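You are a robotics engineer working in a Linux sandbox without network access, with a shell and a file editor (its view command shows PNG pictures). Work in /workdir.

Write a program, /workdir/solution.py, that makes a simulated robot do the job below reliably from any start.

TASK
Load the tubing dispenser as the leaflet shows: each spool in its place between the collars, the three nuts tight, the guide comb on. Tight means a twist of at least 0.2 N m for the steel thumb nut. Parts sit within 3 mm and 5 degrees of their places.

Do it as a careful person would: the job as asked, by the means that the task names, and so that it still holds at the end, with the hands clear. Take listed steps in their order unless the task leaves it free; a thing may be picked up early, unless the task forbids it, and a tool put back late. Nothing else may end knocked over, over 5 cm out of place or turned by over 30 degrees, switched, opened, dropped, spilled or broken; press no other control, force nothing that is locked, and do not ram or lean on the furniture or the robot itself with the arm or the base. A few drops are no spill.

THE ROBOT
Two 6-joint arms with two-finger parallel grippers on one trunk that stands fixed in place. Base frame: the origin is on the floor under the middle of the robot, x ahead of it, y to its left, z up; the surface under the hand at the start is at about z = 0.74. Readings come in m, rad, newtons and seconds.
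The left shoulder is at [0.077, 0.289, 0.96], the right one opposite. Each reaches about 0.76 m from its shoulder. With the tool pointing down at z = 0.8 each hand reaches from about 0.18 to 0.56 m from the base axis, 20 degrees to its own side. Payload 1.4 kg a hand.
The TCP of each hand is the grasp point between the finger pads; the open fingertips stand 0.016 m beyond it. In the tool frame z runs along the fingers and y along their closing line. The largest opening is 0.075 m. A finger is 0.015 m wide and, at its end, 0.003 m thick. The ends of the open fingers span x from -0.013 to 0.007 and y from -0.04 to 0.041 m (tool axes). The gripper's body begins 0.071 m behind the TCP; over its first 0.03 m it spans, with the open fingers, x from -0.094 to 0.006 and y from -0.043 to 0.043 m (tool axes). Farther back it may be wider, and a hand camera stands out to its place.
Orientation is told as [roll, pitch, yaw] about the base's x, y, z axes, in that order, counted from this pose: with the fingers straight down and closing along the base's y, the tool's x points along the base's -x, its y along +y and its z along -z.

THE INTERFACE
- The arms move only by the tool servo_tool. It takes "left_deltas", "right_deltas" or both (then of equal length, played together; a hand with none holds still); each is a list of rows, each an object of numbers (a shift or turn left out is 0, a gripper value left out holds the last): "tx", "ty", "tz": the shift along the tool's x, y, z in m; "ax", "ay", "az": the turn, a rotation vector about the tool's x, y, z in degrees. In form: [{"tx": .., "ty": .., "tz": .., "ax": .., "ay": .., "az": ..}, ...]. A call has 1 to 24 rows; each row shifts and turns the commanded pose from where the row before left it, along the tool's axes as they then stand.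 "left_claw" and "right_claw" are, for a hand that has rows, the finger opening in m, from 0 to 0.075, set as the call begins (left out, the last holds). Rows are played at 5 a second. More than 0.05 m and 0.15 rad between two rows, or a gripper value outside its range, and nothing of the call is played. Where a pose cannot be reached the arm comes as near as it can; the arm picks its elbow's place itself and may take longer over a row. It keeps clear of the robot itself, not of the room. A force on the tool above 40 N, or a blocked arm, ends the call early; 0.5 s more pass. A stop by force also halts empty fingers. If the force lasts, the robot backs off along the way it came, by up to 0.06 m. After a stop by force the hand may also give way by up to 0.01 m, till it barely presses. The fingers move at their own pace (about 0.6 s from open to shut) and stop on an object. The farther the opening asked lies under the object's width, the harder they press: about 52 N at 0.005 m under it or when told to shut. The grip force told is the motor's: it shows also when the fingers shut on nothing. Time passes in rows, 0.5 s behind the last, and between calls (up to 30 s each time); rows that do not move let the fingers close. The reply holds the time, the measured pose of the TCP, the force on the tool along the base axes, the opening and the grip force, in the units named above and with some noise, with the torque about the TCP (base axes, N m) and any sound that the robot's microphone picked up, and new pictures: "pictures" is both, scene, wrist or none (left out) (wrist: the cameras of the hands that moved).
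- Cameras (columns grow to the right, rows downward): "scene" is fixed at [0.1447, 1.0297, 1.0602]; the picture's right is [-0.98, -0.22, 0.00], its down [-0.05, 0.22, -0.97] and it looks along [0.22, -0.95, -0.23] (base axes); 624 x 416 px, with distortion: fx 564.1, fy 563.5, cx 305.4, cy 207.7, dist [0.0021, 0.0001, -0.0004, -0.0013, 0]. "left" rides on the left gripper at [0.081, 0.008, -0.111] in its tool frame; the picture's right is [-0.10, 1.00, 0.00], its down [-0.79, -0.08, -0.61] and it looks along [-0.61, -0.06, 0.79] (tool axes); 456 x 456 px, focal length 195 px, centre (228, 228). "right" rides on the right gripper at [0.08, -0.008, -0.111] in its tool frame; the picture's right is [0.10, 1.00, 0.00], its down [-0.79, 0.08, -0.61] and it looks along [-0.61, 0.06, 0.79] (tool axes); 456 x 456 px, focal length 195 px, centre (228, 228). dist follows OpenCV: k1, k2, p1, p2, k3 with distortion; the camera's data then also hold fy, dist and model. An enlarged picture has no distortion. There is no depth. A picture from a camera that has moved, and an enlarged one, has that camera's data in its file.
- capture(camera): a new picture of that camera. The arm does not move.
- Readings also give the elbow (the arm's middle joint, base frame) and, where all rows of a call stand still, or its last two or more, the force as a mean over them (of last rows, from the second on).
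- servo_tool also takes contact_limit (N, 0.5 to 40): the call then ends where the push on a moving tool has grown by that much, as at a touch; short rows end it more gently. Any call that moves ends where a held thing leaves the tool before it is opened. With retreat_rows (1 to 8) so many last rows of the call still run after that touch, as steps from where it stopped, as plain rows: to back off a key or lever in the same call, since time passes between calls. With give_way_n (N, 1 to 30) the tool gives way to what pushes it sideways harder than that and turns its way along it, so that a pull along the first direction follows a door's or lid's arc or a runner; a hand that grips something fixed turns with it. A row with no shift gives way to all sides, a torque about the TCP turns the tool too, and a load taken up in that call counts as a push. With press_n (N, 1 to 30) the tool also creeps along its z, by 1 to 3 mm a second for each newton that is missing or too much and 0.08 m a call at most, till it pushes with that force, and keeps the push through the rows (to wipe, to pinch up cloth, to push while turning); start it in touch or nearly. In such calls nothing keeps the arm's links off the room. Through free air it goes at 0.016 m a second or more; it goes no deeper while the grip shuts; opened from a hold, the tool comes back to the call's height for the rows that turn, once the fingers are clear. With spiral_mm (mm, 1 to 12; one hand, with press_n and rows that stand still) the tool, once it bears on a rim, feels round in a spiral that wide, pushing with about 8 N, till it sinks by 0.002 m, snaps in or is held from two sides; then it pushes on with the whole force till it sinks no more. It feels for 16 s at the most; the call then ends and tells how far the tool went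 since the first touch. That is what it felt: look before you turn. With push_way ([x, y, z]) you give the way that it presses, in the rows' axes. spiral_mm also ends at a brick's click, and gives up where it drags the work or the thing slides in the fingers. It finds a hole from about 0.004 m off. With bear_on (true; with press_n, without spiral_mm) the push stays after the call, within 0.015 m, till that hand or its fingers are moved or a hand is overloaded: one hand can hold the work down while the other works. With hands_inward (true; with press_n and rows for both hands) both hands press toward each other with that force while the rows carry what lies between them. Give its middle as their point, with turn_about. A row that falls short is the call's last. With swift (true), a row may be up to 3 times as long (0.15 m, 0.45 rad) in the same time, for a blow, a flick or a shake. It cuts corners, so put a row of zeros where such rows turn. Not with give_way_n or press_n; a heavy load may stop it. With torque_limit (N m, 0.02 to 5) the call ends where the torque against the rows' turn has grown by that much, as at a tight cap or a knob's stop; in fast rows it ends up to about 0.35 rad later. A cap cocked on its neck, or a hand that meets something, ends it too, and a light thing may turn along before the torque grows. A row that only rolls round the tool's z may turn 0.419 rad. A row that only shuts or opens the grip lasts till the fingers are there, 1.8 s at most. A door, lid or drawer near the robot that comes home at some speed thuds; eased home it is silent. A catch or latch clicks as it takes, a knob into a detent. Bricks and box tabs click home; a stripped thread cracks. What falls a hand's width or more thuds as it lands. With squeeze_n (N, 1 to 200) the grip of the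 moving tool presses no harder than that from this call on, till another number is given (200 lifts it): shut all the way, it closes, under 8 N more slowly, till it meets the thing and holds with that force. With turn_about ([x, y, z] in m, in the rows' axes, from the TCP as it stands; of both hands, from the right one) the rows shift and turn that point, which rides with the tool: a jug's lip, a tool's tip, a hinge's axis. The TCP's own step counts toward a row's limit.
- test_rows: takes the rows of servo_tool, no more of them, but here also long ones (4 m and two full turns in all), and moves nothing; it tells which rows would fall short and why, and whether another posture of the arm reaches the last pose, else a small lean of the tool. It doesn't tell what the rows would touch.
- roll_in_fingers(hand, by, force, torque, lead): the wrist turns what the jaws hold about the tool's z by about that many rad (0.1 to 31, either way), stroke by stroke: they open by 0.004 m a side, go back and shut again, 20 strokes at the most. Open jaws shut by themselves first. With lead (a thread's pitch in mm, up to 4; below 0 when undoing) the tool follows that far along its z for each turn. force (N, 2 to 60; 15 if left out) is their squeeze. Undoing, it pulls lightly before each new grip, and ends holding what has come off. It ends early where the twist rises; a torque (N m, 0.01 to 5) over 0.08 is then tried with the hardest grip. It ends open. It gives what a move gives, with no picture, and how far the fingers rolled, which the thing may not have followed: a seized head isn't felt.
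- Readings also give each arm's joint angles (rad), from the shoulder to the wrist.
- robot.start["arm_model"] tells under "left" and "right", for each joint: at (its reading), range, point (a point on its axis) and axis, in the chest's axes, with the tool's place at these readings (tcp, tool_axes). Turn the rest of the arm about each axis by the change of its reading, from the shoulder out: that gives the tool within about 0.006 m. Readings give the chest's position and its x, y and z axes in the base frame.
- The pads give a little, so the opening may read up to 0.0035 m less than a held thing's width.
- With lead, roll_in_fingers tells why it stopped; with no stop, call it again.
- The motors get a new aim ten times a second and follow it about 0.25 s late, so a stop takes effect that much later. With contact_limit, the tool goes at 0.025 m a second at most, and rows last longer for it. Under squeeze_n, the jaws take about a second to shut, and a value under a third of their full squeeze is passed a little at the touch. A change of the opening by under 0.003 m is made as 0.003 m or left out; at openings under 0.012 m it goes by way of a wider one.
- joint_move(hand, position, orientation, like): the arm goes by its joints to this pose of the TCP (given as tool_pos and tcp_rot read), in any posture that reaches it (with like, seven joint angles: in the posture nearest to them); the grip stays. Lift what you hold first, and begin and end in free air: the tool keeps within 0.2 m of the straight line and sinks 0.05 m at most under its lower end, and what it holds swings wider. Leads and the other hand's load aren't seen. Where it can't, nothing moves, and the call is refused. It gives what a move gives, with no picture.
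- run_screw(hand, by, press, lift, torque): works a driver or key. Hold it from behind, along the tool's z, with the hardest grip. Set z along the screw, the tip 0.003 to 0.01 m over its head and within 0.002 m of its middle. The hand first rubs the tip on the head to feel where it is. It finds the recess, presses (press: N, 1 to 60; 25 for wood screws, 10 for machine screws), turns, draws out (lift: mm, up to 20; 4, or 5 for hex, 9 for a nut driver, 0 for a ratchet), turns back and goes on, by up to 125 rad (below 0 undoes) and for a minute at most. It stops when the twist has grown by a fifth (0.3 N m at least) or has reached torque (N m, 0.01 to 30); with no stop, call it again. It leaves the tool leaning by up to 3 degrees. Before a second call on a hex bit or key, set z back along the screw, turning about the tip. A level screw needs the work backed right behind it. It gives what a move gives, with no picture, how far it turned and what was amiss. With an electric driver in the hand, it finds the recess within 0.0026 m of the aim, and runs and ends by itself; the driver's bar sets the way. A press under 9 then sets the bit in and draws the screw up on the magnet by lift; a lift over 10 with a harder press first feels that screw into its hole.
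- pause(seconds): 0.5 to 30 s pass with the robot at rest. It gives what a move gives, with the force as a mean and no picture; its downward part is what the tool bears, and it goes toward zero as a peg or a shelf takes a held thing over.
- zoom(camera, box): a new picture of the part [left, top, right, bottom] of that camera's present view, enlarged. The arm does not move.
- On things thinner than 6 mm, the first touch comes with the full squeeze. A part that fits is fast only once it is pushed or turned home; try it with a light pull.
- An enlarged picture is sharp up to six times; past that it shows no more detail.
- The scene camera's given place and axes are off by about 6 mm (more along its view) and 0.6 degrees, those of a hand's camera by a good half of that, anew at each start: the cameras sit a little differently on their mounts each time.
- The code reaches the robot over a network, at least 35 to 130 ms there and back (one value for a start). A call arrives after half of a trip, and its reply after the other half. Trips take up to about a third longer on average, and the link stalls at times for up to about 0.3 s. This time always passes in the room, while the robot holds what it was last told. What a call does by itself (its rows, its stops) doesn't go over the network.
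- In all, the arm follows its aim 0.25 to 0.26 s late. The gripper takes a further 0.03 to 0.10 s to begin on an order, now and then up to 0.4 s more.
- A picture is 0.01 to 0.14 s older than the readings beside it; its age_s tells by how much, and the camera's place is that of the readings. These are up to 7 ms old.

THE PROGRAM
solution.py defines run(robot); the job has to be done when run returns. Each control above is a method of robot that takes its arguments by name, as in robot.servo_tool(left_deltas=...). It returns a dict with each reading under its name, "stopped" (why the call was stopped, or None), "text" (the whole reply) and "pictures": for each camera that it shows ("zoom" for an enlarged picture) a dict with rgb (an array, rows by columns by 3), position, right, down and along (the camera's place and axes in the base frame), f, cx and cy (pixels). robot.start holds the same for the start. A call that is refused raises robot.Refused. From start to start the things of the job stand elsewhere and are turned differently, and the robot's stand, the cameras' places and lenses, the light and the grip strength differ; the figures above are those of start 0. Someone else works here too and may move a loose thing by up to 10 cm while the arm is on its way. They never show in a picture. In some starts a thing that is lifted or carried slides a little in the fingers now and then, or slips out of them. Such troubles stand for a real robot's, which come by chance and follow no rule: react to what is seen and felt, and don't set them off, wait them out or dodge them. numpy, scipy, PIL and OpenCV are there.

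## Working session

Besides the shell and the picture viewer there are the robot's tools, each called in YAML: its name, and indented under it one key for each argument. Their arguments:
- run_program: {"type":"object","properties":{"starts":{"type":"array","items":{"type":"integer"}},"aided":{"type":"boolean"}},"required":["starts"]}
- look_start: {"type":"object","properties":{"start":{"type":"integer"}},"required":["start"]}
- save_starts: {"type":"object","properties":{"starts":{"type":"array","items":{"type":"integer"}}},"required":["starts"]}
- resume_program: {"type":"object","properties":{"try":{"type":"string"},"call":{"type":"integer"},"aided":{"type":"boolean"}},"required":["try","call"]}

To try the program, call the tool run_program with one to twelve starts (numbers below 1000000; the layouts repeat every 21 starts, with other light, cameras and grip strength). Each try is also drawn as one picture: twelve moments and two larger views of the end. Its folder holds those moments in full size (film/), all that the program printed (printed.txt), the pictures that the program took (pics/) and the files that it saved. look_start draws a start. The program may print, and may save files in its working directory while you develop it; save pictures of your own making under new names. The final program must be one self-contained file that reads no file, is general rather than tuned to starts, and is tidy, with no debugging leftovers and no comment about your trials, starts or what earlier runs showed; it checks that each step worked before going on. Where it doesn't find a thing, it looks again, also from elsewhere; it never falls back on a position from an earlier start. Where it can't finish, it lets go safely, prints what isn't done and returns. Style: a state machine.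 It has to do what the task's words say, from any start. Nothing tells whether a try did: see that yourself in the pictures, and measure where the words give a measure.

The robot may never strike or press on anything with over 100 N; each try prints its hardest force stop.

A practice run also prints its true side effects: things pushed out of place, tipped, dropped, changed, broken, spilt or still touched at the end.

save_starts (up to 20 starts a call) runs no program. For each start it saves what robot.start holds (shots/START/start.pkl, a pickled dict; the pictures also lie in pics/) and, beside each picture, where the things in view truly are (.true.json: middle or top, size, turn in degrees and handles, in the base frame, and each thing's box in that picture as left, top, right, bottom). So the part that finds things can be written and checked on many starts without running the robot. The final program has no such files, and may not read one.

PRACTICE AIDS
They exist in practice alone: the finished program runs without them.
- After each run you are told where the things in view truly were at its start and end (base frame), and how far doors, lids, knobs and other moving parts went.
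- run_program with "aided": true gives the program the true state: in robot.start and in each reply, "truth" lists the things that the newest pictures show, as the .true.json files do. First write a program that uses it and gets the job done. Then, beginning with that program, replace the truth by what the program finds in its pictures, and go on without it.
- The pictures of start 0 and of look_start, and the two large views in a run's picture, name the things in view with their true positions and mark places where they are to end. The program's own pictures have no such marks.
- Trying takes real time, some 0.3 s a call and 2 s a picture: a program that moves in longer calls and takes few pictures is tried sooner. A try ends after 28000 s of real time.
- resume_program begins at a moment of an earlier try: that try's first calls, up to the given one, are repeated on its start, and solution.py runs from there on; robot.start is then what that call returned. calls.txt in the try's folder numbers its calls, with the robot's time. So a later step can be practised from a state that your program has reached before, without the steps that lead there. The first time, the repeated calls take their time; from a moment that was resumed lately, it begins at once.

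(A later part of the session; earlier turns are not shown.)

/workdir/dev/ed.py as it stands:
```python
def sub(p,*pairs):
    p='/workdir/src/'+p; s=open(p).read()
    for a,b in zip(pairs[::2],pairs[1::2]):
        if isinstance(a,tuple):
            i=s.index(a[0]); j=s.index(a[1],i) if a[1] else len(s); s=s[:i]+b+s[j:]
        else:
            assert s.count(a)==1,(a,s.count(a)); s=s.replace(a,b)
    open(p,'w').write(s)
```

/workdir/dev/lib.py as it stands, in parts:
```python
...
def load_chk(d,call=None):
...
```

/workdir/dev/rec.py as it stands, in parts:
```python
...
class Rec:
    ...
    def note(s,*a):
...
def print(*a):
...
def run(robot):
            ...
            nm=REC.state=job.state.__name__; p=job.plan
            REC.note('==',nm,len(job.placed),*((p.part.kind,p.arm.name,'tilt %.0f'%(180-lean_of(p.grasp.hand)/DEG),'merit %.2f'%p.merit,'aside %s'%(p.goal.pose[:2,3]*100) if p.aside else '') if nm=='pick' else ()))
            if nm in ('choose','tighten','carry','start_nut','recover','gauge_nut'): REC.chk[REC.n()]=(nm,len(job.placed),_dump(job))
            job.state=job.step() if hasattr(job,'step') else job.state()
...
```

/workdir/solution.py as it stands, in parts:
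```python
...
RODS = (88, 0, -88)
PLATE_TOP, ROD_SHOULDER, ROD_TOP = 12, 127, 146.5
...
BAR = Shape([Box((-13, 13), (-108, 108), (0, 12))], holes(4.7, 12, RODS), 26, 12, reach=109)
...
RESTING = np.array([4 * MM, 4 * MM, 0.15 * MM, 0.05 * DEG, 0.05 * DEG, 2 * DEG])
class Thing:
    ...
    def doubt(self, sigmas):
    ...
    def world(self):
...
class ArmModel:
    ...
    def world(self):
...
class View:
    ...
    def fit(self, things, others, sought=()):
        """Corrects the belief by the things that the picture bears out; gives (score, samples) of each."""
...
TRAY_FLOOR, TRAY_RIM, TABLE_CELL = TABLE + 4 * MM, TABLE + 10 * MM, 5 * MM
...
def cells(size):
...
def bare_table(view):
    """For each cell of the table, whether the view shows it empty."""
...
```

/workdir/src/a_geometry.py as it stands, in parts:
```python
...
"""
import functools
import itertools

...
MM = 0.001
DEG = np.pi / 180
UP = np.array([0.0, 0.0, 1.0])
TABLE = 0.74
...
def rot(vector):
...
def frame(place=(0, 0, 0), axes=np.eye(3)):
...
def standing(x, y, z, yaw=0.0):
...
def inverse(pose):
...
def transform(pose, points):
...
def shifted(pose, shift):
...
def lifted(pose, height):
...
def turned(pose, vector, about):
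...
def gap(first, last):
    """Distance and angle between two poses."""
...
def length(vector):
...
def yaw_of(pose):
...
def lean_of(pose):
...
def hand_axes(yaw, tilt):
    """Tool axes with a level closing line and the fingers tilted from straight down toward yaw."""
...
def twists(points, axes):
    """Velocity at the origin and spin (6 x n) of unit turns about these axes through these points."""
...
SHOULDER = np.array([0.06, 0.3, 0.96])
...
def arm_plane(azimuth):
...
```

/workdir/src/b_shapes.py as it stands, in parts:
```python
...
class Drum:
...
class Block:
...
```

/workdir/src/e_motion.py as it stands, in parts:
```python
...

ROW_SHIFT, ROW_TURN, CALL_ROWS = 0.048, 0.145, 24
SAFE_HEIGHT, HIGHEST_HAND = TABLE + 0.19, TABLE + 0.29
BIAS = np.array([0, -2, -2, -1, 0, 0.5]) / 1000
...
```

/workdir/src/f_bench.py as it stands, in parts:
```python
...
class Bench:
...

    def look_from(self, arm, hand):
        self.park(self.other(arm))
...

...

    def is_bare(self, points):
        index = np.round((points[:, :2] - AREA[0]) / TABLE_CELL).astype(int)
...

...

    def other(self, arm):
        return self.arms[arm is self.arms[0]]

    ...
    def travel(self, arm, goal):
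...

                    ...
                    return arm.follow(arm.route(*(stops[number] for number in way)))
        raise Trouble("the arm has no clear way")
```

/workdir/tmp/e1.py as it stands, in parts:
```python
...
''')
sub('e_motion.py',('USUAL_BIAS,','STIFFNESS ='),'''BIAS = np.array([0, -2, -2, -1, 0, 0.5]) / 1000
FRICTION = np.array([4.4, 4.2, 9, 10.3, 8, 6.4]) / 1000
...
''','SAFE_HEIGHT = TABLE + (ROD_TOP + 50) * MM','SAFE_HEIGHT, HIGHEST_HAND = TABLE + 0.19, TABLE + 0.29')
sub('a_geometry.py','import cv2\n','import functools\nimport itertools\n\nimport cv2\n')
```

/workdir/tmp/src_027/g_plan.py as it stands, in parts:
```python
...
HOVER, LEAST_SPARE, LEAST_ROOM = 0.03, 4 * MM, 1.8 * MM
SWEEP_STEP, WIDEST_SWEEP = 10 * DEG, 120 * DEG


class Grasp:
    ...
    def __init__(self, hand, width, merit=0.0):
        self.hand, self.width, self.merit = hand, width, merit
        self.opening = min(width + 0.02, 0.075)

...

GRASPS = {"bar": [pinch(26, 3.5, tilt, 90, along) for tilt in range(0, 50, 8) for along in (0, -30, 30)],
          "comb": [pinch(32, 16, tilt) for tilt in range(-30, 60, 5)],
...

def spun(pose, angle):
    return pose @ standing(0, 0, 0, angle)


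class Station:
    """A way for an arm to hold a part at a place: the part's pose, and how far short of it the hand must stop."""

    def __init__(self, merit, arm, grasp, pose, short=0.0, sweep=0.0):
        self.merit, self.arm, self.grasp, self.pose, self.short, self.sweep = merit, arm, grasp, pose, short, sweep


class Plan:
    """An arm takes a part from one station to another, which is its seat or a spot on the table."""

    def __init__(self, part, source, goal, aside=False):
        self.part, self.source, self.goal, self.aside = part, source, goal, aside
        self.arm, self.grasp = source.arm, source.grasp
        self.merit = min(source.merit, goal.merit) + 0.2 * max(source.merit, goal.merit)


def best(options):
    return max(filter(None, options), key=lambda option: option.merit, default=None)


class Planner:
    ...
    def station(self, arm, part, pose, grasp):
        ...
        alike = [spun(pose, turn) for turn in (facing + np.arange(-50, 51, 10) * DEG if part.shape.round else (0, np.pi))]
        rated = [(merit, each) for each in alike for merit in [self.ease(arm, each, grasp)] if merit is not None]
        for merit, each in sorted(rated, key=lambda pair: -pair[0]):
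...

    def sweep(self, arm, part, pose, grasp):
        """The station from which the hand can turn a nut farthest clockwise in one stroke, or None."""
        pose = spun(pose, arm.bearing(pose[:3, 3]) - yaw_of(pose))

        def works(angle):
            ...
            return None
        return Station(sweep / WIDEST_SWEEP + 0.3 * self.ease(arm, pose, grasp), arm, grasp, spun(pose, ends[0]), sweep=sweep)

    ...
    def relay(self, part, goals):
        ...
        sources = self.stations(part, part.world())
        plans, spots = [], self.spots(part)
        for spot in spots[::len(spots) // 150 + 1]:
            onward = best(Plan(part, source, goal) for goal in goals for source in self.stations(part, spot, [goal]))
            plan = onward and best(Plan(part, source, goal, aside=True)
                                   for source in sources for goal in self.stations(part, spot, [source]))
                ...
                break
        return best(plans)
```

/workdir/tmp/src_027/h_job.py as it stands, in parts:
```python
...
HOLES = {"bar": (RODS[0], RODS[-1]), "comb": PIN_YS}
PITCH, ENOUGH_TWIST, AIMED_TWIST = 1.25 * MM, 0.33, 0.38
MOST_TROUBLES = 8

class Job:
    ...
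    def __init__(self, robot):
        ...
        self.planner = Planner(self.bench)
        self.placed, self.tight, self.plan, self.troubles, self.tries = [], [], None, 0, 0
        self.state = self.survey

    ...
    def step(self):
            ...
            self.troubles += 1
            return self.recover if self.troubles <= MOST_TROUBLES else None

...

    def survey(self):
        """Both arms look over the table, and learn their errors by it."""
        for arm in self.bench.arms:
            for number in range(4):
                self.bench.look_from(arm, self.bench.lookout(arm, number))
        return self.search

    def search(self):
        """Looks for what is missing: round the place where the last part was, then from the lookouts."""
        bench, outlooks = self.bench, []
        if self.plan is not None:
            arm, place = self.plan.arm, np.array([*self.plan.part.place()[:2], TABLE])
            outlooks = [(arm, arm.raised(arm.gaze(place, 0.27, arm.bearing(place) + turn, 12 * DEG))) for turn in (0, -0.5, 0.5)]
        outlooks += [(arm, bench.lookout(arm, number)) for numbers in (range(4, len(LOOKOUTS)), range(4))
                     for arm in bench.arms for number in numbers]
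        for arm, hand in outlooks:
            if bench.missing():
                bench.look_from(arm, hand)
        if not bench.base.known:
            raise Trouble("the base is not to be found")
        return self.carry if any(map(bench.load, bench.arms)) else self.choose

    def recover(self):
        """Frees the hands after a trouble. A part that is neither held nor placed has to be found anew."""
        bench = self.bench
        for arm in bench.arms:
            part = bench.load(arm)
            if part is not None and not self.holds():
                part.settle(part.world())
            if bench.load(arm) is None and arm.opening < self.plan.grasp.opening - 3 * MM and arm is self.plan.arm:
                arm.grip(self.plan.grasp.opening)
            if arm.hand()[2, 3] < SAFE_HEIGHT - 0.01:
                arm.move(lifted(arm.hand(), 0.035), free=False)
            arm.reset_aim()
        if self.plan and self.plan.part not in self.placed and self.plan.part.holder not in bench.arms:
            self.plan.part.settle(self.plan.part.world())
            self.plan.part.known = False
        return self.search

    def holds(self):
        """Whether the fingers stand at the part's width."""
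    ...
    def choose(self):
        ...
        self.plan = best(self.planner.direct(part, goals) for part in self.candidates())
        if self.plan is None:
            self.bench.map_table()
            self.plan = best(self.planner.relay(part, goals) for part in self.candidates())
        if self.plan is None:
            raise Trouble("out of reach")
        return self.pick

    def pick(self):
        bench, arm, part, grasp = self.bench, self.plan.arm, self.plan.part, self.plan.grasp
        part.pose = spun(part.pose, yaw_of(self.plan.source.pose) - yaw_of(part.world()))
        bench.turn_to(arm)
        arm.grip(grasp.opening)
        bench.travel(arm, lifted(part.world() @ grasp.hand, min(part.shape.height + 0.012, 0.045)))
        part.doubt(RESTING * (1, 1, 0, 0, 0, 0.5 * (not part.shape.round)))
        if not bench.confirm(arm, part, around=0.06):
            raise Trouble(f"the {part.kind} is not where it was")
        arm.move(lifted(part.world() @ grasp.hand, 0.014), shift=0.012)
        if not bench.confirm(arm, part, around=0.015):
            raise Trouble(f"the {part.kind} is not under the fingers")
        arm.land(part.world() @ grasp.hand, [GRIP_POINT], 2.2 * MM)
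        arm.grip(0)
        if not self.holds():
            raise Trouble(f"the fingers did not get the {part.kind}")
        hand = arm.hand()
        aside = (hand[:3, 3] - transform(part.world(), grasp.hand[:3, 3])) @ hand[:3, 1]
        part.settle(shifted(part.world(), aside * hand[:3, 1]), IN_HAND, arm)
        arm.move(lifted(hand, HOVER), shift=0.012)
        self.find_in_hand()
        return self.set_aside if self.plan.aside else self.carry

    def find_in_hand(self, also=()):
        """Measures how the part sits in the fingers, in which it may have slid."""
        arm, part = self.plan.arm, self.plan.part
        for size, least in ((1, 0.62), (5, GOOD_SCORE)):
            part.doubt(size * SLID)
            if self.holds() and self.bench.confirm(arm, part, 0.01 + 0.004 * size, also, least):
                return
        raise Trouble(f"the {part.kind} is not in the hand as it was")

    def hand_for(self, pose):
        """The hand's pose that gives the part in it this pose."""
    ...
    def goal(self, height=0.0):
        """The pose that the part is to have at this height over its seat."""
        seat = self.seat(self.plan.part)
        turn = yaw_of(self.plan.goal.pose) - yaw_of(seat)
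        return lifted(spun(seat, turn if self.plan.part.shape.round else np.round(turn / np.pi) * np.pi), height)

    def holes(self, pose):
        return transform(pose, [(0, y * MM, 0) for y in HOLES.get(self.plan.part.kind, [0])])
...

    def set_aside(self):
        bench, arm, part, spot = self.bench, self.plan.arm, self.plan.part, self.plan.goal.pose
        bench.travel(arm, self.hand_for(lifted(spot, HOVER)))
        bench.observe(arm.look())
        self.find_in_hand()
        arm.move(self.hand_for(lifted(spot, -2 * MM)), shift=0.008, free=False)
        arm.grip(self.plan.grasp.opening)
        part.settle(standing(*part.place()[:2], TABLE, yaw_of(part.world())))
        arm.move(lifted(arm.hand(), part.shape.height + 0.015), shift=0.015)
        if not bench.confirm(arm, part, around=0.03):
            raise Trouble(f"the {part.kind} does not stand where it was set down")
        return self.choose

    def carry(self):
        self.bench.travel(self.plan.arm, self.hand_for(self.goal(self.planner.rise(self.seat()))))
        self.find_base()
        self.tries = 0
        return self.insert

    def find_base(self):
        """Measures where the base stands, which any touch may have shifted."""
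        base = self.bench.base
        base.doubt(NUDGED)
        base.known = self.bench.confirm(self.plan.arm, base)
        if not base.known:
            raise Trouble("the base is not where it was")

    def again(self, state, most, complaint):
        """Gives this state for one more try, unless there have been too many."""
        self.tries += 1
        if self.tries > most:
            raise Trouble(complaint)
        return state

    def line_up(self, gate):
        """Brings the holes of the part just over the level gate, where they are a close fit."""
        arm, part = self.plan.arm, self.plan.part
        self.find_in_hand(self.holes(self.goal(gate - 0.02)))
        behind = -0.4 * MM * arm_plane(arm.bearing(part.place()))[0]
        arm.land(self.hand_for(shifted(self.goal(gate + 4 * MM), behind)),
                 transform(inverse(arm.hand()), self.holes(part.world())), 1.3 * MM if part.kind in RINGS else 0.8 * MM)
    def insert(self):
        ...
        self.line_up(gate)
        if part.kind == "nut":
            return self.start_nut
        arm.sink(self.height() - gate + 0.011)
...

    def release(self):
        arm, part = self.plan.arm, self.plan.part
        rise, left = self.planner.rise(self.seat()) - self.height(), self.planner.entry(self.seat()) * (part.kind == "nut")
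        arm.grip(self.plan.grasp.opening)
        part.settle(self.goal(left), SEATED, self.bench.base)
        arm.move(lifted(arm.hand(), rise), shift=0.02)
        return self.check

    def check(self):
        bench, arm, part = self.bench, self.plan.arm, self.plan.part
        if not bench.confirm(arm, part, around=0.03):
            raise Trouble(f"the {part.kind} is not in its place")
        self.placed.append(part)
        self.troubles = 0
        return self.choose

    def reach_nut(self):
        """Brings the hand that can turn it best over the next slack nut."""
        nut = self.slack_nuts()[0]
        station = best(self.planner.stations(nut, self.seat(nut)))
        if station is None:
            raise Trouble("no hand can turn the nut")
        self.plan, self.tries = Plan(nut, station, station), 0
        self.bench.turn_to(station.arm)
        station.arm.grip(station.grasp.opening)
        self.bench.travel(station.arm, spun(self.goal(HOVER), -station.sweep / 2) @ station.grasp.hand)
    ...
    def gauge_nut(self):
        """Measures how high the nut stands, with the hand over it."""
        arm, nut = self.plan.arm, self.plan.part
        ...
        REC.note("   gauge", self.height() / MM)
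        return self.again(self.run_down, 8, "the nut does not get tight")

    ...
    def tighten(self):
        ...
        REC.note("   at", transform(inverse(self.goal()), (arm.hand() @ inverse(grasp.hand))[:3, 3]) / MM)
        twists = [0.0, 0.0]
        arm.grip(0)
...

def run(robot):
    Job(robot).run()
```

View /workdir/tmp/a.png

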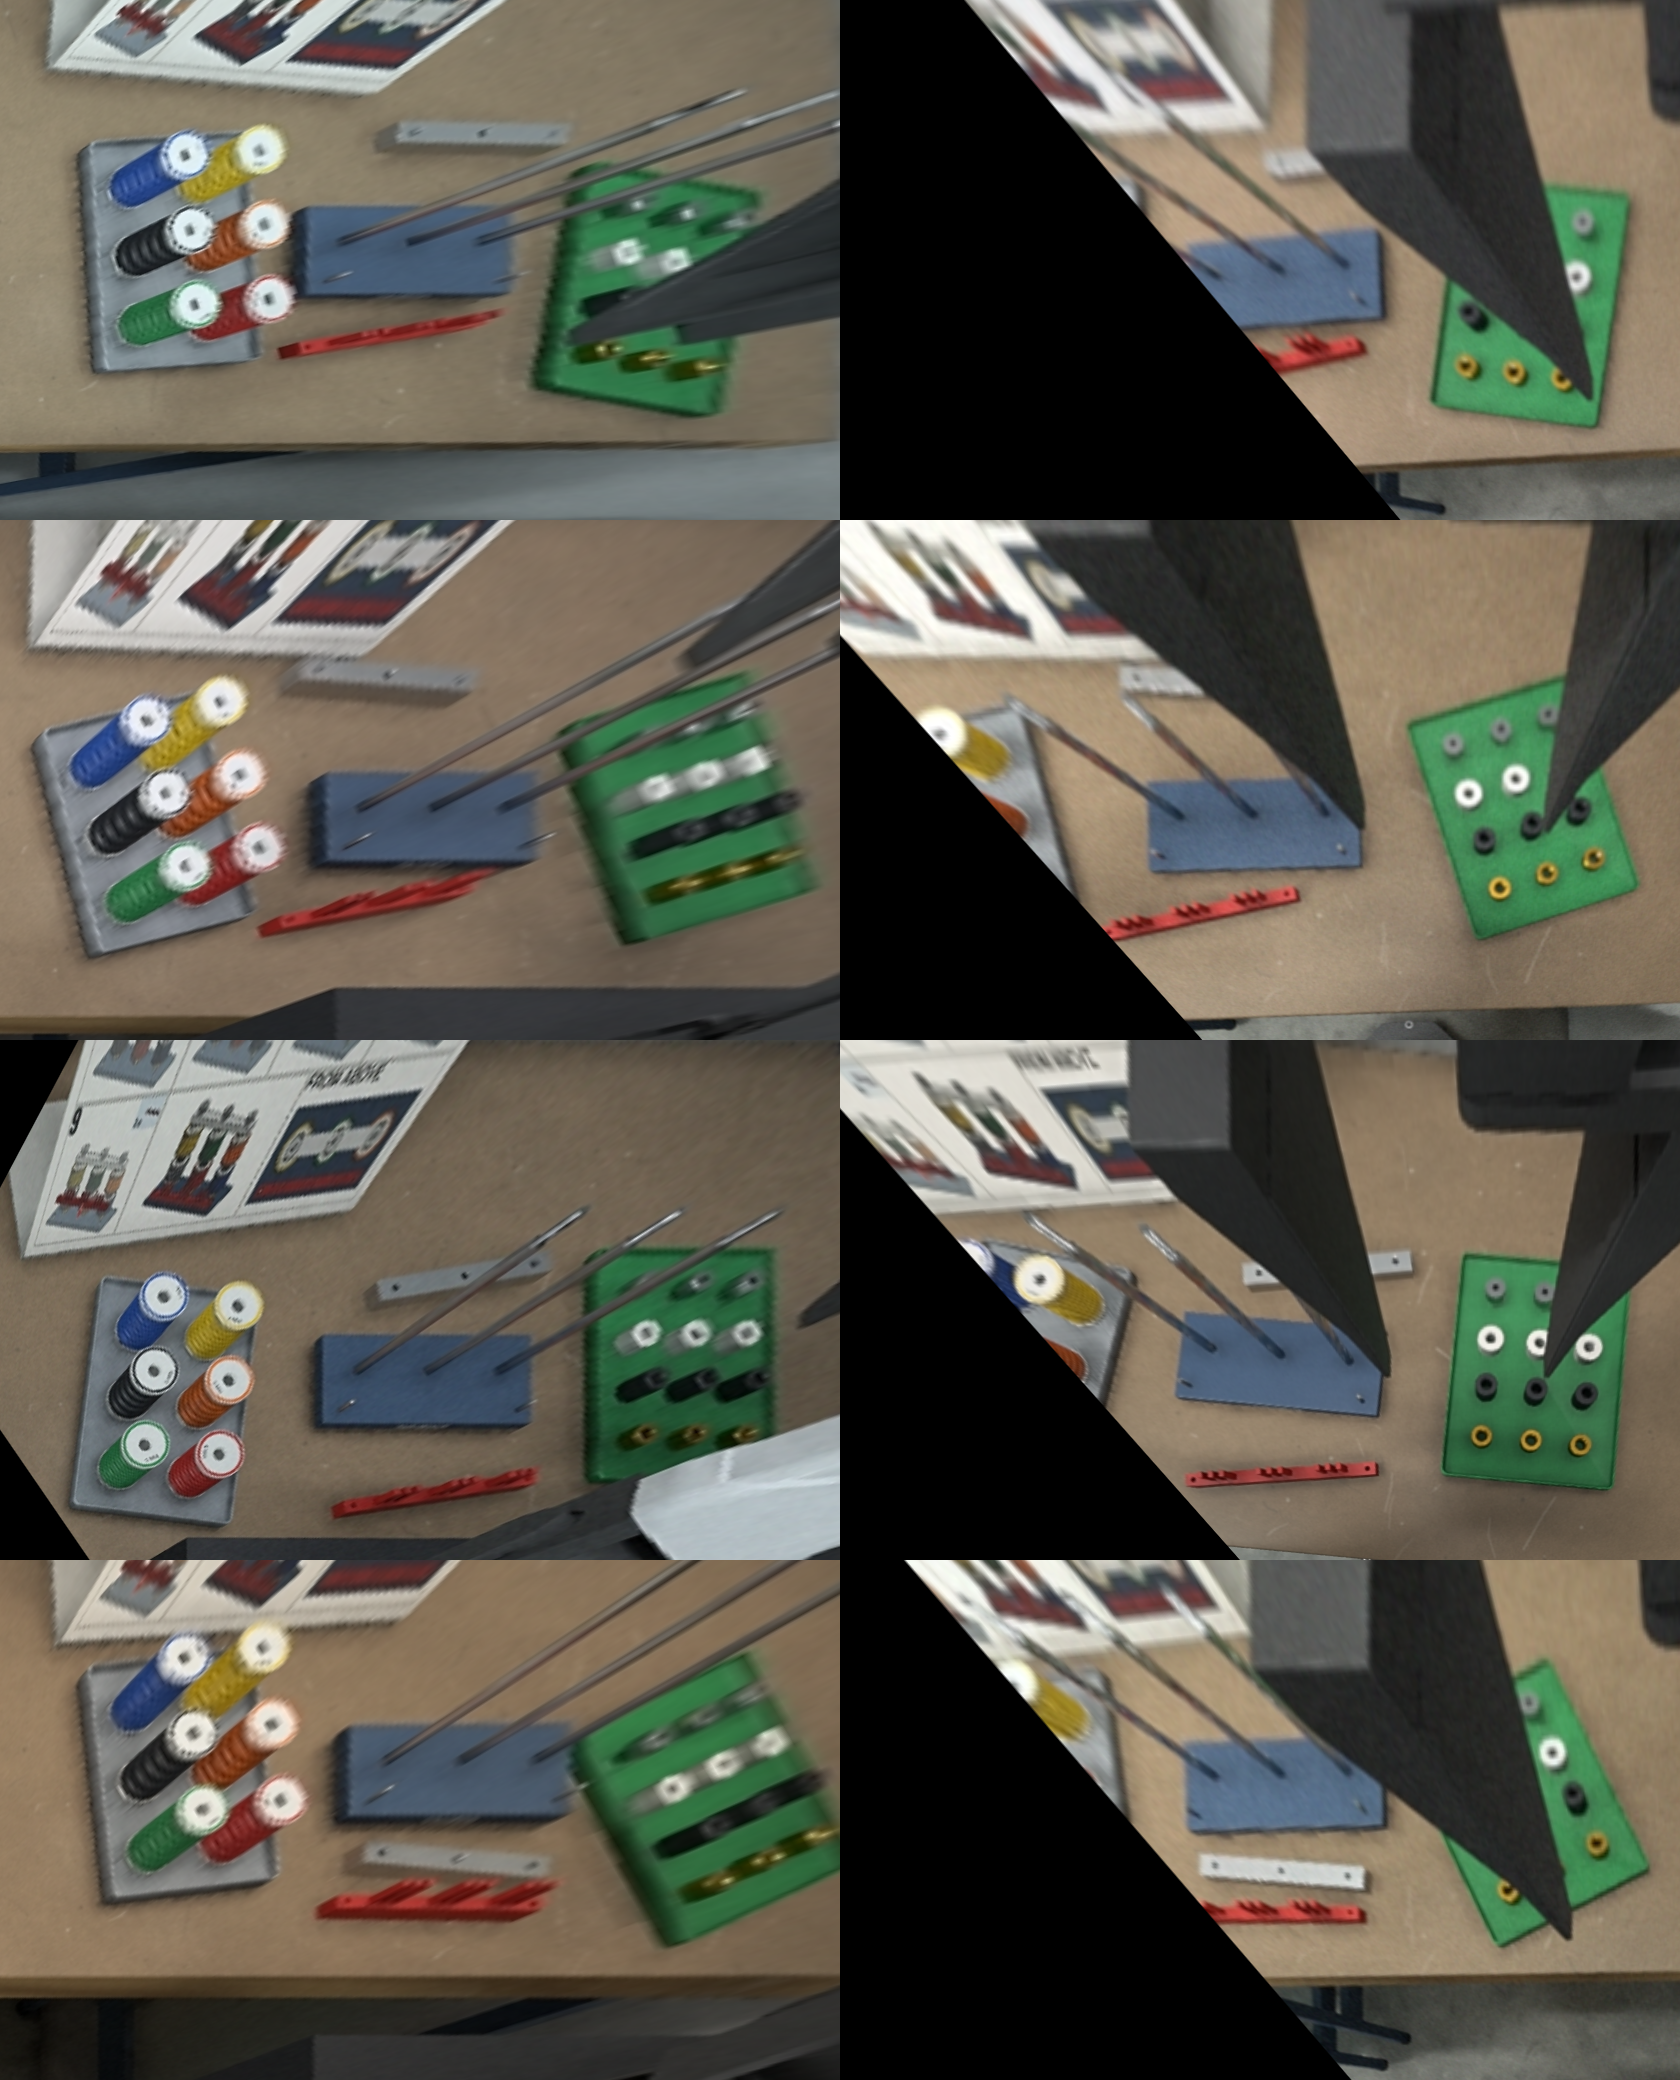

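```bash
cd /workdir; cat > tmp/syn.py <<'E'
import sys; sys.path.insert(0,'/workdir/dev')
from lib import *
def synth(base,bar,seed=None):
    job=load_chk('/workdir/runs/027_start14',320); b=job.bench
    for a in b.arms:
        a.errors=USUAL_ERRORS.copy()
        if seed is not None: a.errors+=np.random.default_rng(seed+a.side+1).normal(size=36)*ERROR_SIGMAS
    b.base.pose=standing(base[0]+0.01,base[1],TABLE,base[2]*DEG)
    for p in b.parts:
        if p.holder is None: p.known=False
    part=next(p for p in b.parts if p.kind=='bar'); part.settle(standing(bar[0],bar[1],TABLE,(bar[2]-90)*DEG))
    return job,part
L={16:((0.58,-0.01,0),(0.47,0.024,-96)),2:((0.53,0.05,0),(0.676,-0.074,89)),8:((0.47,0.03,0),(0.658,0.07,86)),4:((0.42,0.03,0),(0.559,-0.027,-80)),11:((0.52,0.04,0),(0.425,-0.023,-80))}
E
cat > tmp/b3.py <<'E'
exec(open('/workdir/tmp/syn.py').read())
for lay in (16,11):
  for seed in (None,1,4):
    job,part=synth(*L[lay],seed); seat=job.seat()
    for arm in job.bench.arms:
        out=[]
        for along in (0,-30,-45,-60,-75,-90):
            r=[]
            for tilt in range(0,60,4):
                g=pinch(26,3.5,tilt,90,along)
                for turn in (0,np.pi):
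                    h=spun(seat,turn)@g.hand; sp=min(arm.solve(h)[1],arm.solve(lifted(h,job.planner.rise(seat)))[1])
                    if job.planner.shortfall(arm,part,spun(seat,turn),g) is not None: r.append((round(sp*1000),tilt))
            out.append((along,max(r)))
        print(lay,seed,arm.name,out)
E
python3 tmp/b3.py
```

```text
Traceback (most recent call last):
  File "/workdir/tmp/b3.py", line 13, in <module>
    if job.planner.shortfall(arm,part,spun(seat,turn),g) is not None: r.append((round(sp*1000),tilt))
       ~~~~~~~~~~~~~~~~~~~~~^^^^^^^^^^^^^^^^^^^^^^^^^^^^
  File "/workdir/src/g_plan.py", line 72, in shortfall
    if self.bench.clearance(arm, lifted(hand, height), grasp.opening, ignored=[part]) < LEAST_ROOM:
       ~~~~~~~~~~~~~~~~~~~~^^^^^^^^^^^^^^^^^^^^^^^^^^^^^^^^^^^^^^^^^^^^^^^^^^^^^^^^^^
  File "/workdir/src/f_bench.py", line 119, in clearance
    return min(body[:, 2].min() - TRAY_RIM, self.room(points, ignored), PARKED_HAND.distance(transform(parked, points)),
ValueError: The truth value of an array with more than one element is ambiguous. Use a.any() or a.all()
```

```bash
cd /workdir; python3 - <<'E'
import sys; sys.path.insert(0,'/workdir/dev')
from ed import sub
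sub('f_bench.py','''        return min(body[:, 2].min() - TRAY_RIM, self.room(points, ignored), PARKED_HAND.distance(transform(parked, points)),
''','''        return min(body[:, 2].min() - TRAY_RIM, self.room(points, ignored),
                   PARKED_HAND.distance(transform(parked, points)).min(),
''')
E
python3 tmp/b3.py
```

```text
16 None right [(0, (-6, 56)), (-30, (-3, 56)), (-45, (-2, 56)), (-60, (-2, 56)), (-75, (-2, 56)), (-90, (-2, 56))]
16 None left [(0, (-9, 56)), (-30, (-5, 56)), (-45, (-3, 56)), (-60, (-2, 56)), (-75, (-2, 56)), (-90, (-2, 56))]
16 1 right [(0, (-28, 56)), (-30, (-25, 56)), (-45, (-24, 56)), (-60, (-23, 56)), (-75, (-23, 56)), (-90, (-23, 56))]
16 1 left [(0, (-9, 56)), (-30, (-4, 56)), (-45, (-3, 56)), (-60, (-2, 56)), (-75, (-1, 56)), (-90, (-1, 56))]
16 4 right [(0, (4, 56)), (-30, (8, 56)), (-45, (9, 56)), (-60, (10, 56)), (-75, (10, 56)), (-90, (9, 56))]
16 4 left [(0, (-20, 56)), (-30, (-16, 56)), (-45, (-15, 56)), (-60, (-14, 56)), (-75, (-14, 56)), (-90, (-14, 56))]
11 None right [(0, (40, 56)), (-30, (47, 56)), (-45, (50, 56)), (-60, (52, 56)), (-75, (54, 56)), (-90, (55, 56))]
11 None left [(0, (55, 56)), (-30, (56, 56)), (-45, (56, 56)), (-60, (56, 56)), (-75, (55, 56)), (-90, (53, 56))]
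11 1 right [(0, (17, 56)), (-30, (25, 56)), (-45, (28, 56)), (-60, (30, 56)), (-75, (32, 56)), (-90, (34, 56))]
11 1 left [(0, (56, 56)), (-30, (57, 56)), (-45, (57, 56)), (-60, (57, 56)), (-75, (56, 56)), (-90, (54, 56))]
11 4 right [(0, (48, 56)), (-30, (56, 56)), (-45, (60, 56)), (-60, (62, 56)), (-75, (65, 56)), (-90, (66, 56))]
11 4 left [(0, (43, 56)), (-30, (44, 56)), (-45, (44, 56)), (-60, (43, 56)), (-75, (42, 56)), (-90, (40, 56))]
```

```bash
cd /workdir; cat > tmp/e2.py <<'E'
import sys; sys.path.insert(0,'/workdir/dev')
from ed import sub
sub('e_motion.py','''ROW_SHIFT, ROW_TURN''','''class NoWay(Trouble):
    """The arm has not moved, for want of a clear way."""


ROW_SHIFT, ROW_TURN''','SAFE_HEIGHT, HIGHEST_HAND = TABLE + 0.19, TABLE + 0.29','HIGHEST_HAND = TABLE + 0.29')
sub('f_bench.py','raise Trouble("the arm has no clear way")','raise NoWay(f"the {arm.name} arm has no clear way")',
 ('    def look_from(','    def is_bare('),'''    def go_to(self, arm, hand):
        """Whether there was a way for the hand to this pose."""
        try:
            self.park(self.other(arm))
            self.travel(arm, hand)
        except NoWay:
            return False
        return True

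    def map_table(self, part):
        """Finds out afresh where the table is bare, but for this part."""
        places = cells(TABLE_CELL)
        local = transform(inverse(part.world()), np.dstack([places, np.full(places.shape[:2], TABLE + 5 * MM)]))
        seen = np.min([solid.distance(local.reshape(-1, 3)) for solid in part.shape.solids], axis=0) < 0.016
        for arm, number in itertools.product(self.arms, (4, 0, 7, 5)):
            if self.go_to(arm, self.lookout(arm, number)):
                view = arm.look()
                self.discover(view)
                seen |= bare_table(view).ravel()
        self.bare = cv2.erode(seen.reshape(places.shape[:2]).astype(np.uint8), np.ones((5, 5))) > 0

''',
 '''    def other(self, arm):''','''    def outlooks(self, arm, place):
        """Poses of a hand from which it sees this place from different sides."""
        poses = []
        for turn in (0, -0.5, 0.5):
            options = [arm.gaze(place, distance, arm.bearing(place) + turn, tilt * DEG)
                       for distance in (0.22, 0.28, 0.34) for tilt in (12, 24, 36, 48)]
            poses += [hand for hand in options if arm.solve(hand)[1] > 0.01 and abs(hand[1, 3]) < max(SHOULDER[1], abs(place[1]))
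                      and self.clearance(arm, hand, arm.opening) > 0.025][:1]
        return poses

    def other(self, arm):''')
sub('g_plan.py',
 'for tilt in range(0, 50, 8) for along in (0, -30, 30)],','for tilt in range(0, 60, 8) for along in (0, -30, 30, -58, -85)],',
 '''def spun(pose, angle):
    return pose @ standing(0, 0, 0, angle)
''','''def spun(pose, angle):
    return pose @ standing(0, 0, 0, angle)


def towed(pose, hole, shift):
    """The pose of the bar after the hole at this distance from its middle has been drawn by a small shift."""
    front, back = transform(pose, [(0, hole, 0), (0, -0.8 * hole, 0)])
    return shifted(turned(pose, UP * np.cross(front - back, shift)[2] / (1.8 * hole) ** 2, front), shift)
''',
 ('class Station:','def best('),'''class Station:
    """A way for an arm to hold a part at a place: how the part is turned there, how far short of the place
    the hand must stop, and how far it can turn a nut in one stroke."""

    def __init__(self, merit, arm, grasp, place, pose, short=0.0, sweep=0.0):
        self.merit, self.arm, self.grasp, self.short, self.sweep = merit, arm, grasp, short, sweep
        self.place, self.pose, self.turn = place, pose, inverse(place) @ pose


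class Plan:
    """An arm takes a part from one station to another. Its aim is to seat the part, to set it aside or to tow it."""

    def __init__(self, part, source, goal, aim="seat"):
        self.part, self.source, self.goal, self.aim = part, source, goal, aim
        self.arm, self.grasp = source.arm, source.grasp
        self.merit = min(source.merit, goal.merit) + 0.2 * max(source.merit, goal.merit)


''',
 ('        rated = [(merit, each)','    def sweep('),'''        if part.kind == "bar" and self.entry(pose):
            alike = [each @ frame(axes=rot((0, roll * DEG, 0))) for each in alike for roll in range(-12, 13, 3)]
        rated = [(merit - 8 * lean_of(each), each) for each in alike
                 for merit in [self.ease(arm, each, grasp)] if merit is not None]
        for merit, each in sorted(rated, key=lambda pair: -pair[0]):
            short = self.shortfall(arm, part, each, grasp)
            if short is not None:
                short = self.entry(pose) - 0.01 if lean_of(each) > 7 * DEG else short
                return Station(merit - 4 * short, arm, grasp, pose, each, short)
        return None

''',
 '''    def sweep(self, arm, part, pose, grasp):
        """The station from which the hand can turn a nut farthest clockwise in one stroke, or None."""
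        pose = spun(pose, arm.bearing(pose[:3, 3]) - yaw_of(pose))
''','''    def sweep(self, arm, part, place, grasp):
        """The station from which the hand can turn a nut farthest clockwise in one stroke, or None."""
        pose = spun(place, arm.bearing(place[:3, 3]) - yaw_of(place))
''',
 '''        return Station(sweep / WIDEST_SWEEP + 0.3 * self.ease(arm, pose, grasp), arm, grasp, spun(pose, ends[0]), sweep=sweep)''',
 '''        merit = sweep / WIDEST_SWEEP + 0.3 * self.ease(arm, pose, grasp)
        return Station(merit, arm, grasp, place, spun(pose, ends[0]), sweep=sweep)''',
 'Plan(part, source, goal, aside=True)','Plan(part, source, goal, "aside")',
 '''        plans, spots = [], self.spots(part)
''','''        plans, spots = [], self.spots(part) if sources else []
''',
 '''        return best(plans)
''','''        return best(plans)

    def hook(self, bar, hole, shift):
        """The best station for a shut hand to set its corner in this hole of the bar and draw it by shift, or None."""
        pose, hooks = bar.world(), []
        for arm, turn, tilt in itertools.product(self.bench.arms, range(-45, 46, 15), range(25, 50, 6)):
            axes = hand_axes(arm.bearing(transform(pose, (0, hole, 0))) + turn * DEG - yaw_of(pose), tilt * DEG)
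            grasp = Grasp(frame((0, hole, BAR.height + 2 * MM) - axes @ FINGER_CORNER, axes), 0.0)
            merit = self.ease(arm, pose, grasp)
            if merit is not None:
                hooks.append(Station(merit, arm, grasp, pose, pose))
        for hook in sorted(hooks, key=lambda hook: -hook.merit):
            hands = [shifted(pose @ hook.grasp.hand, part * shift + height * UP)
                     for part in np.linspace(0, 1, 5) for height in (-4 * MM, HOVER)]
            if all(hook.arm.solve(hand)[1] > LEAST_SPARE
                   and self.bench.clearance(hook.arm, hand, 0.0, ignored=[bar]) > 4 * MM for hand in hands):
                return hook
        return None

    def tow(self, bar):
        """A plan that draws the bar along the table to where a hand can take it, or None."""
        tows = []
        for hole, heading in itertools.product((RODS[0] * MM, RODS[-1] * MM), np.arange(105, 256, 15) * DEG):
            pose, step = bar.world(), 0.01 * arm_plane(heading)[0]
            for steps in range(1, 15):
                pose = towed(pose, hole, step)
                skin = transform(pose, BAR.skin)
                if not self.bench.is_bare(skin) or self.bench.room(skin, [bar]) < 8 * MM:
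                    break
                onward = best(self.stations(bar, pose))
                tows.append(((onward.merit if onward else -2 - 5 * pose[0, 3]) - 0.02 * steps, hole, steps * step, pose))
        for merit, hole, shift, pose in sorted(tows, key=lambda each: -each[0]):
            hook = self.hook(bar, hole, shift) if length(shift) > 0.015 else None
            if hook:
                return Plan(bar, hook, Station(merit, hook.arm, hook.grasp, pose, pose), "tow")
        return None
''',
 'SWEEP_STEP, WIDEST_SWEEP = 10 * DEG, 120 * DEG','SWEEP_STEP, WIDEST_SWEEP = 10 * DEG, 120 * DEG\nFINGER_CORNER = np.array([5.9, 0, 15.9]) * MM',
 'self.opening = min(width + 0.02, 0.075)','self.opening = min(width + 0.02, 0.075) if width else 0.0')
sub('a_geometry.py','import functools\n','import contextlib\nimport functools\n')
s=open('/workdir/src/h_job.py').read().replace(', free=False','')
open('/workdir/src/h_job.py','w').write(s)
sub('h_job.py','0.33, 0.38\nMOST_TROUBLES = 8','0.32, 0.4\nMOST_TROUBLES = 12',
 '''        self.placed, self.tight, self.plan, self.troubles, self.tries = [], [], None, 0, 0
''','''        self.placed, self.tight, self.plan = [], [], None
        self.troubles, self.tries, self.twist = 0, 0, 0.0
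''',
 'MOST_TROUBLES else None','MOST_TROUBLES else self.give_up',
 ('    def survey(','    def holds('),'''    def survey(self):
        """Both arms look over the table, and learn their errors by it."""
        for arm, number in itertools.product(self.bench.arms, range(4)):
            if self.bench.go_to(arm, self.bench.lookout(arm, number)):
                self.bench.discover(arm.look())
        return self.search

    def search(self):
        """Looks for what is missing: round the place where the last part was, then from the lookouts."""
        bench, outlooks = self.bench, []
        if self.plan is not None and bench.missing():
            place = np.array([*self.plan.part.place()[:2], TABLE])
            outlooks = [(self.plan.arm, hand) for hand in bench.outlooks(self.plan.arm, place)]
        outlooks += [(arm, bench.lookout(arm, number)) for numbers in (range(4, len(LOOKOUTS)), range(4))
                     for arm in bench.arms for number in numbers]
        for arm, hand in outlooks:
            if bench.missing() and bench.go_to(arm, hand):
                bench.discover(arm.look())
        if not bench.base.known:
            raise Trouble("the base is not to be found")
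        return self.carry if self.plan and self.plan.arm.load() else self.choose

    def recover(self):
        """Frees the hand after a trouble, and decides how to go on."""
        if self.plan is None:
            return self.search
        arm, part = self.plan.arm, self.plan.part
        offset = part.place() - self.seat(part)[:3, 3]
        at_seat = arm.load() and self.bench.base.known and length(offset[:2]) < 0.012
        if arm.load() and self.holds():
            if at_seat and offset[2] < self.planner.entry(self.seat()) - self.gate_depth():
                return self.release
            arm.move(lifted(arm.hand(), 0.015))
            return self.put_back if self.troubles > 1 else self.search
        if at_seat:
            return self.release
        if part not in self.placed:
            part.settle(part.world())
            for each in [part] + self.candidates() * (self.troubles > 1):
                each.known = False
        arm.grip(self.plan.grasp.opening, squeeze_n=200)
        if self.bench.clearance(arm, arm.hand(), arm.opening) < 0.012 or arm.hand()[2, 3] < TABLE + 0.04:
            arm.move(lifted(arm.hand(), 0.03))
        return self.search

''',
 ('        if self.plan is None:\n            self.bench.map_table()','    def hand_for('),'''        if self.plan is None:
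            part = self.candidates()[0]
            self.bench.map_table(part)
            self.plan = self.planner.relay(part, goals)
            if self.plan is None and part.kind == "bar" and goals:
                self.plan = self.planner.tow(part)
        if self.plan is None:
            raise Trouble(f"the {STEPS[len(self.placed)][0]} or its place is out of reach")
        return self.approach

    def approach(self):
        """Brings the fingers to the part, with a look from high and one from low above it."""
        bench, arm, part, grasp = self.bench, self.plan.arm, self.plan.part, self.plan.grasp
        part.pose = spun(part.pose, yaw_of(self.plan.source.pose) - yaw_of(part.world()))
        bench.park(bench.other(arm))
        arm.grip(grasp.opening)
        bench.travel(arm, lifted(part.world() @ grasp.hand, min(part.shape.height + 0.012, 0.045)))
        part.doubt(RESTING * (1, 1, 0, 0, 0, 0.5 * (not part.shape.round)))
        if not bench.confirm(arm, part, around=0.06):
            raise Trouble(f"the {part.kind} is not where it was")
        arm.move(lifted(part.world() @ grasp.hand, 0.014), shift=0.012)
        if not bench.confirm(arm, part, around=0.015):
            raise Trouble(f"the {part.kind} is not under the fingers")
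        arm.land(part.world() @ grasp.hand, [GRIP_POINT], 2.2 * MM if grasp.width else 1.2 * MM)
        return self.tow if self.plan.aim == "tow" else self.pick

    def tow(self):
        """Draws the bar nearer by the corner of the shut fingers, which sits in a hole of it."""
        arm, bar, plan = self.plan.arm, self.plan.part, self.plan
        corner = transform(plan.grasp.hand, FINGER_CORNER)
        shift = transform(plan.goal.pose, corner) - transform(bar.world(), corner)
        pressed = lifted(arm.hand(), -0.014)
        arm.sink(0.014)
        REC.note("   hooked", (transform(inverse(bar.world()) @ arm.hand(), FINGER_CORNER) - corner) / MM)
        arm.follow([shifted(pressed, part * shift) for part in paces(pressed, shifted(pressed, shift), 0.005)])
        REC.note("   towed", (transform(inverse(plan.goal.pose) @ arm.hand(), FINGER_CORNER) - corner) / MM)
        bar.settle(plan.goal.pose, RESTING * (2, 2, 1, 1, 1, 3))
        arm.move(lifted(arm.hand(), HOVER), shift=0.012)
        if not self.bench.confirm(arm, bar, around=0.04):
            raise Trouble("the bar is not where it was drawn to")
        self.troubles += 1
        return self.choose if self.troubles <= MOST_TROUBLES else self.give_up

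    def pick(self):
        arm, part, grasp = self.plan.arm, self.plan.part, self.plan.grasp
        arm.grip(0)
        if not self.holds():
            raise Trouble(f"the fingers did not get the {part.kind}")
        hand = arm.hand()
        aside = (hand[:3, 3] - transform(part.world(), grasp.hand[:3, 3])) @ hand[:3, 1]
        self.plan.source.pose = part.world()
        part.settle(shifted(part.world(), aside * hand[:3, 1]), IN_HAND, arm)
        arm.move(lifted(hand, HOVER), shift=0.012)
        self.find_in_hand()
        return self.carry if self.plan.aim == "seat" else self.set_aside

    def find_in_hand(self, also=()):
        """Measures how the part sits in the fingers, in which it may have slid."""
        arm, part = self.plan.arm, self.plan.part
        before = part.pose
        for size, least in ((1, 0.62), (5, GOOD_SCORE)):
            part.doubt(size * SLID)
            if self.holds() and self.bench.confirm(arm, part, 0.01 + 0.004 * size, also, least):
                REC.note("   slid", size, np.array(gap(before, part.pose)) / (MM, DEG))
                return
        raise Trouble(f"the {part.kind} is not in the hand as it was")

''',
 ('        seat = self.seat(self.plan.part)\n','    def holes('),'''        return lifted(self.seat(self.plan.part) @ self.plan.goal.turn, height)

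''',
 ('    def set_aside(','    def find_base('),'''    def set_aside(self):
        arm, spot = self.plan.arm, self.plan.goal.pose
        self.bench.travel(arm, self.hand_for(lifted(spot, HOVER)))
        self.bench.observe(arm.look())
        self.find_in_hand()
        return self.set_down(self.hand_for(spot), spot)

    def put_back(self):
        """Takes the part back to where it came from, for a new grasp."""
        source, arm = self.plan.source, self.plan.arm
        hand = source.pose @ source.grasp.hand
        hand = lifted(hand, max(source.pose[2, 3] - transform(hand @ inverse(arm.hand()), self.plan.part.skin())[:, 2].min(), 0))
        self.bench.park(self.bench.other(arm))
        self.bench.travel(arm, lifted(hand, HOVER))
        return self.set_down(hand, source.pose)

    def set_down(self, hand, spot):
        arm, part = self.plan.arm, self.plan.part
        arm.move(lifted(hand, -2 * MM), shift=0.008)
        arm.grip(self.plan.grasp.opening)
        part.settle(standing(*part.place()[:2], spot[2, 3], yaw_of(part.world())))
        arm.move(lifted(arm.hand(), part.shape.height + 0.015), shift=0.015)
        if not self.bench.confirm(arm, part, around=0.03):
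            raise Trouble(f"the {part.kind} does not stand where it was set down")
        return self.choose

    def held(self):
        """The grasp as it has turned out."""
        return Grasp(inverse(self.plan.part.world()) @ self.plan.arm.hand(), self.plan.grasp.width)

    def off_plan(self):
        """Whether the part has slid, or the base has moved, too far for the plan to hold."""
        return any(distance > 7 * MM or angle > 7 * DEG for distance, angle
                   in (gap(self.held().hand, self.plan.grasp.hand), gap(self.seat(), self.plan.goal.place)))

    def carry(self):
        plan = self.plan
        if plan.aim == "aside":
            return self.set_aside
        if self.off_plan():
            goal = self.planner.station(plan.arm, plan.part, self.seat(), self.held())
            REC.note("   replanned", goal and goal.merit)
            if goal is None:
                raise Trouble(f"the {plan.part.kind} can't be seated as it is held")
            plan.goal, plan.grasp = goal, goal.grasp
        self.bench.park(self.bench.other(plan.arm))
        self.bench.travel(plan.arm, self.hand_for(self.goal(self.planner.rise(self.seat()))))
        self.find_base()
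        self.tries = 0
        return self.insert

''',
 ('    def line_up(','        if part.kind == "nut":\n            return self.start_nut'),'''    def gate_depth(self):
        """How far under the tips of the rods or pins the part begins to be a close fit."""
        return (ROD_TOP - ROD_SHOULDER) * MM * (self.plan.part.kind in RINGS)

    def insert(self):
        """Lines the part's holes up just over the gate, the level of the close fit, and lowers it through."""
        arm, part = self.plan.arm, self.plan.part
        gate = self.planner.entry(self.seat()) - self.gate_depth()
        self.find_in_hand(self.holes(self.goal(gate - 0.02)))
        if self.off_plan():
            return self.carry
        behind = -0.4 * MM * arm_plane(arm.bearing(part.place()))[0]
        arm.land(self.hand_for(shifted(self.goal(gate + 4 * MM), behind)),
                 transform(inverse(arm.hand()), self.holes(part.world())), 1.3 * MM if part.kind in RINGS else 0.8 * MM)
''',
 ('    def release(','    def reach_nut('),'''    def release(self):
        arm, part, seat = self.plan.arm, self.plan.part, self.seat()
        rise = self.planner.rise(seat) - self.height()
        arm.grip(self.plan.grasp.opening)
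        part.settle(lifted(seat, self.planner.entry(seat) * (part.kind == "nut")), SEATED, self.bench.base)
        arm.move(lifted(arm.hand(), max(rise, 0)), shift=0.02)
        return self.check

    def check(self):
        """Looks whether the part is in its place; if it doesn't seem so, also from elsewhere."""
        bench, arm, part = self.bench, self.plan.arm, self.plan.part
        if not (bench.confirm(arm, part, around=0.03)
                or any(bench.go_to(arm, hand) and self.find_base() and bench.confirm(arm, part, around=0.03)
                       for hand in bench.outlooks(arm, part.place()))):
            raise Trouble(f"the {part.kind} is not in its place")
        self.placed.append(part)
        self.troubles = 0
        return self.choose

''',
 '''            raise Trouble("the base is not where it was")
''','''            raise Trouble("the base is not where it was")
        return True
''',
 '''        self.plan, self.tries = Plan(nut, station, station), 0
        self.bench.turn_to(station.arm)
''','''        self.plan, self.tries, self.twist = Plan(nut, station, station), 0, 0.0
        self.bench.park(self.bench.other(station.arm))
''',
 '''        """Measures how high the nut stands, with the hand over it."""''','''        """Measures how high the nut stands. It is tight if it is down and has borne enough twist."""''',
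 '''        return self.again(self.run_down, 8,''','''        if self.twist > ENOUGH_TWIST and self.height() < 2 * MM:
            self.tight.append(nut)
            self.troubles = 0
            return self.choose
        return self.again(self.run_down, 8,''',
 ('        twists = [0.0, 0.0]','def run(robot)'),'''        twists, self.twist = [0.0], 0.0
        arm.grip(0)
        for first, last in zip(angles, angles[1:]):
            if self.twist < AIMED_TWIST and self.holds():
                self.swing(first, last, 0, grasp.hand)
                twists.append(arm.twist())
                self.twist = np.mean(sorted(twists)[-2:])
        REC.note("   twists", twists[1:])
        arm.grip(grasp.opening)
        return self.leave_nut

    def leave_nut(self):
        self.plan.arm.move(spun(self.goal(HOVER), -self.plan.goal.sweep / 2) @ self.plan.grasp.hand, shift=0.012)
        return self.gauge_nut

    def finish(self):
        for arm in self.bench.arms:
            self.bench.park(arm)
        print("The dispenser is loaded.")

    def give_up(self):
        """Sets down what is held, takes the hands away and tells what is not done."""
        with contextlib.suppress(Trouble, self.robot.Refused):
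            if self.plan and self.plan.arm.load() and self.holds():
                self.put_back()
        for arm in self.bench.arms:
            with contextlib.suppress(Trouble, self.robot.Refused):
                arm.grip(min(arm.opening + 0.02, 0.075))
                self.bench.park(arm)
        left = [" ".join(filter(None, (colour, kind))) for kind, colour, _ in STEPS[len(self.placed):]]
        print(f"Not done. Not in place: {', '.join(left) or 'nothing'}. Nuts not tight: {len(RODS) - len(self.tight)}.")


''')
E
python3 tmp/e2.py; sed -i "s/def load(s,arm): .*/def load(s,arm): p=arm.load(); return p and p.kind/; s/'aside %s'%(p.goal.pose\[:2,3\]\*100) if p.aside else '') if nm=='pick'/p.aim,(p.goal.pose[:2,3]*100) if p.aim!='seat' else '','lean %.0f'%(lean_of(p.goal.pose)\/DEG),p.grasp.hand[1,3]*1000) if nm=='approach'/; s/('choose','tighten','carry','start_nut','recover','gauge_nut')/('choose','tighten','carry','start_nut','recover','gauge_nut','approach')/" dev/rec.py; echo "MOST_TROUBLES=5" > dev/x.py; dev/build.sh dev/rec.py dev/x.py; python3 -m pyflakes solution.py 2>/dev/null | head; sed -n 95,135p src/h_job.py
```

```text
1851 solution.py

    def choose(self):
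        if len(self.placed) == len(STEPS):
            return self.finish
        if len(self.placed) == len(STEPS) - 1 and self.slack_nuts():
            return self.reach_nut
        if not self.candidates():
            raise Trouble(f"no {STEPS[len(self.placed)][0]} is to be found")
        goals = self.planner.stations(self.candidates()[0], self.seat())
        self.plan = best(self.planner.direct(part, goals) for part in self.candidates())
        if self.plan is None:
            part = self.candidates()[0]
            self.bench.map_table(part)
            self.plan = self.planner.relay(part, goals)
            if self.plan is None and part.kind == "bar" and goals:
                self.plan = self.planner.tow(part)
        if self.plan is None:
            raise Trouble(f"the {STEPS[len(self.placed)][0]} or its place is out of reach")
        return self.approach

    def approach(self):
        """Brings the fingers to the part, with a look from high and one from low above it."""
        bench, arm, part, grasp = self.bench, self.plan.arm, self.plan.part, self.plan.grasp
        part.pose = spun(part.pose, yaw_of(self.plan.source.pose) - yaw_of(part.world()))
        bench.park(bench.other(arm))
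        arm.grip(grasp.opening)
        bench.travel(arm, lifted(part.world() @ grasp.hand, min(part.shape.height + 0.012, 0.045)))
        part.doubt(RESTING * (1, 1, 0, 0, 0, 0.5 * (not part.shape.round)))
        if not bench.confirm(arm, part, around=0.06):
            raise Trouble(f"the {part.kind} is not where it was")
        arm.move(lifted(part.world() @ grasp.hand, 0.014), shift=0.012)
        if not bench.confirm(arm, part, around=0.015):
            raise Trouble(f"the {part.kind} is not under the fingers")
        arm.land(part.world() @ grasp.hand, [GRIP_POINT], 2.2 * MM if grasp.width else 1.2 * MM)
        return self.tow if self.plan.aim == "tow" else self.pick

    def tow(self):
        """Draws the bar nearer by the corner of the shut fingers, which sits in a hole of it."""
        arm, bar, plan = self.plan.arm, self.plan.part, self.plan
        corner = transform(plan.grasp.hand, FINGER_CORNER)
        shift = transform(plan.goal.pose, corner) - transform(bar.world(), corner)
```

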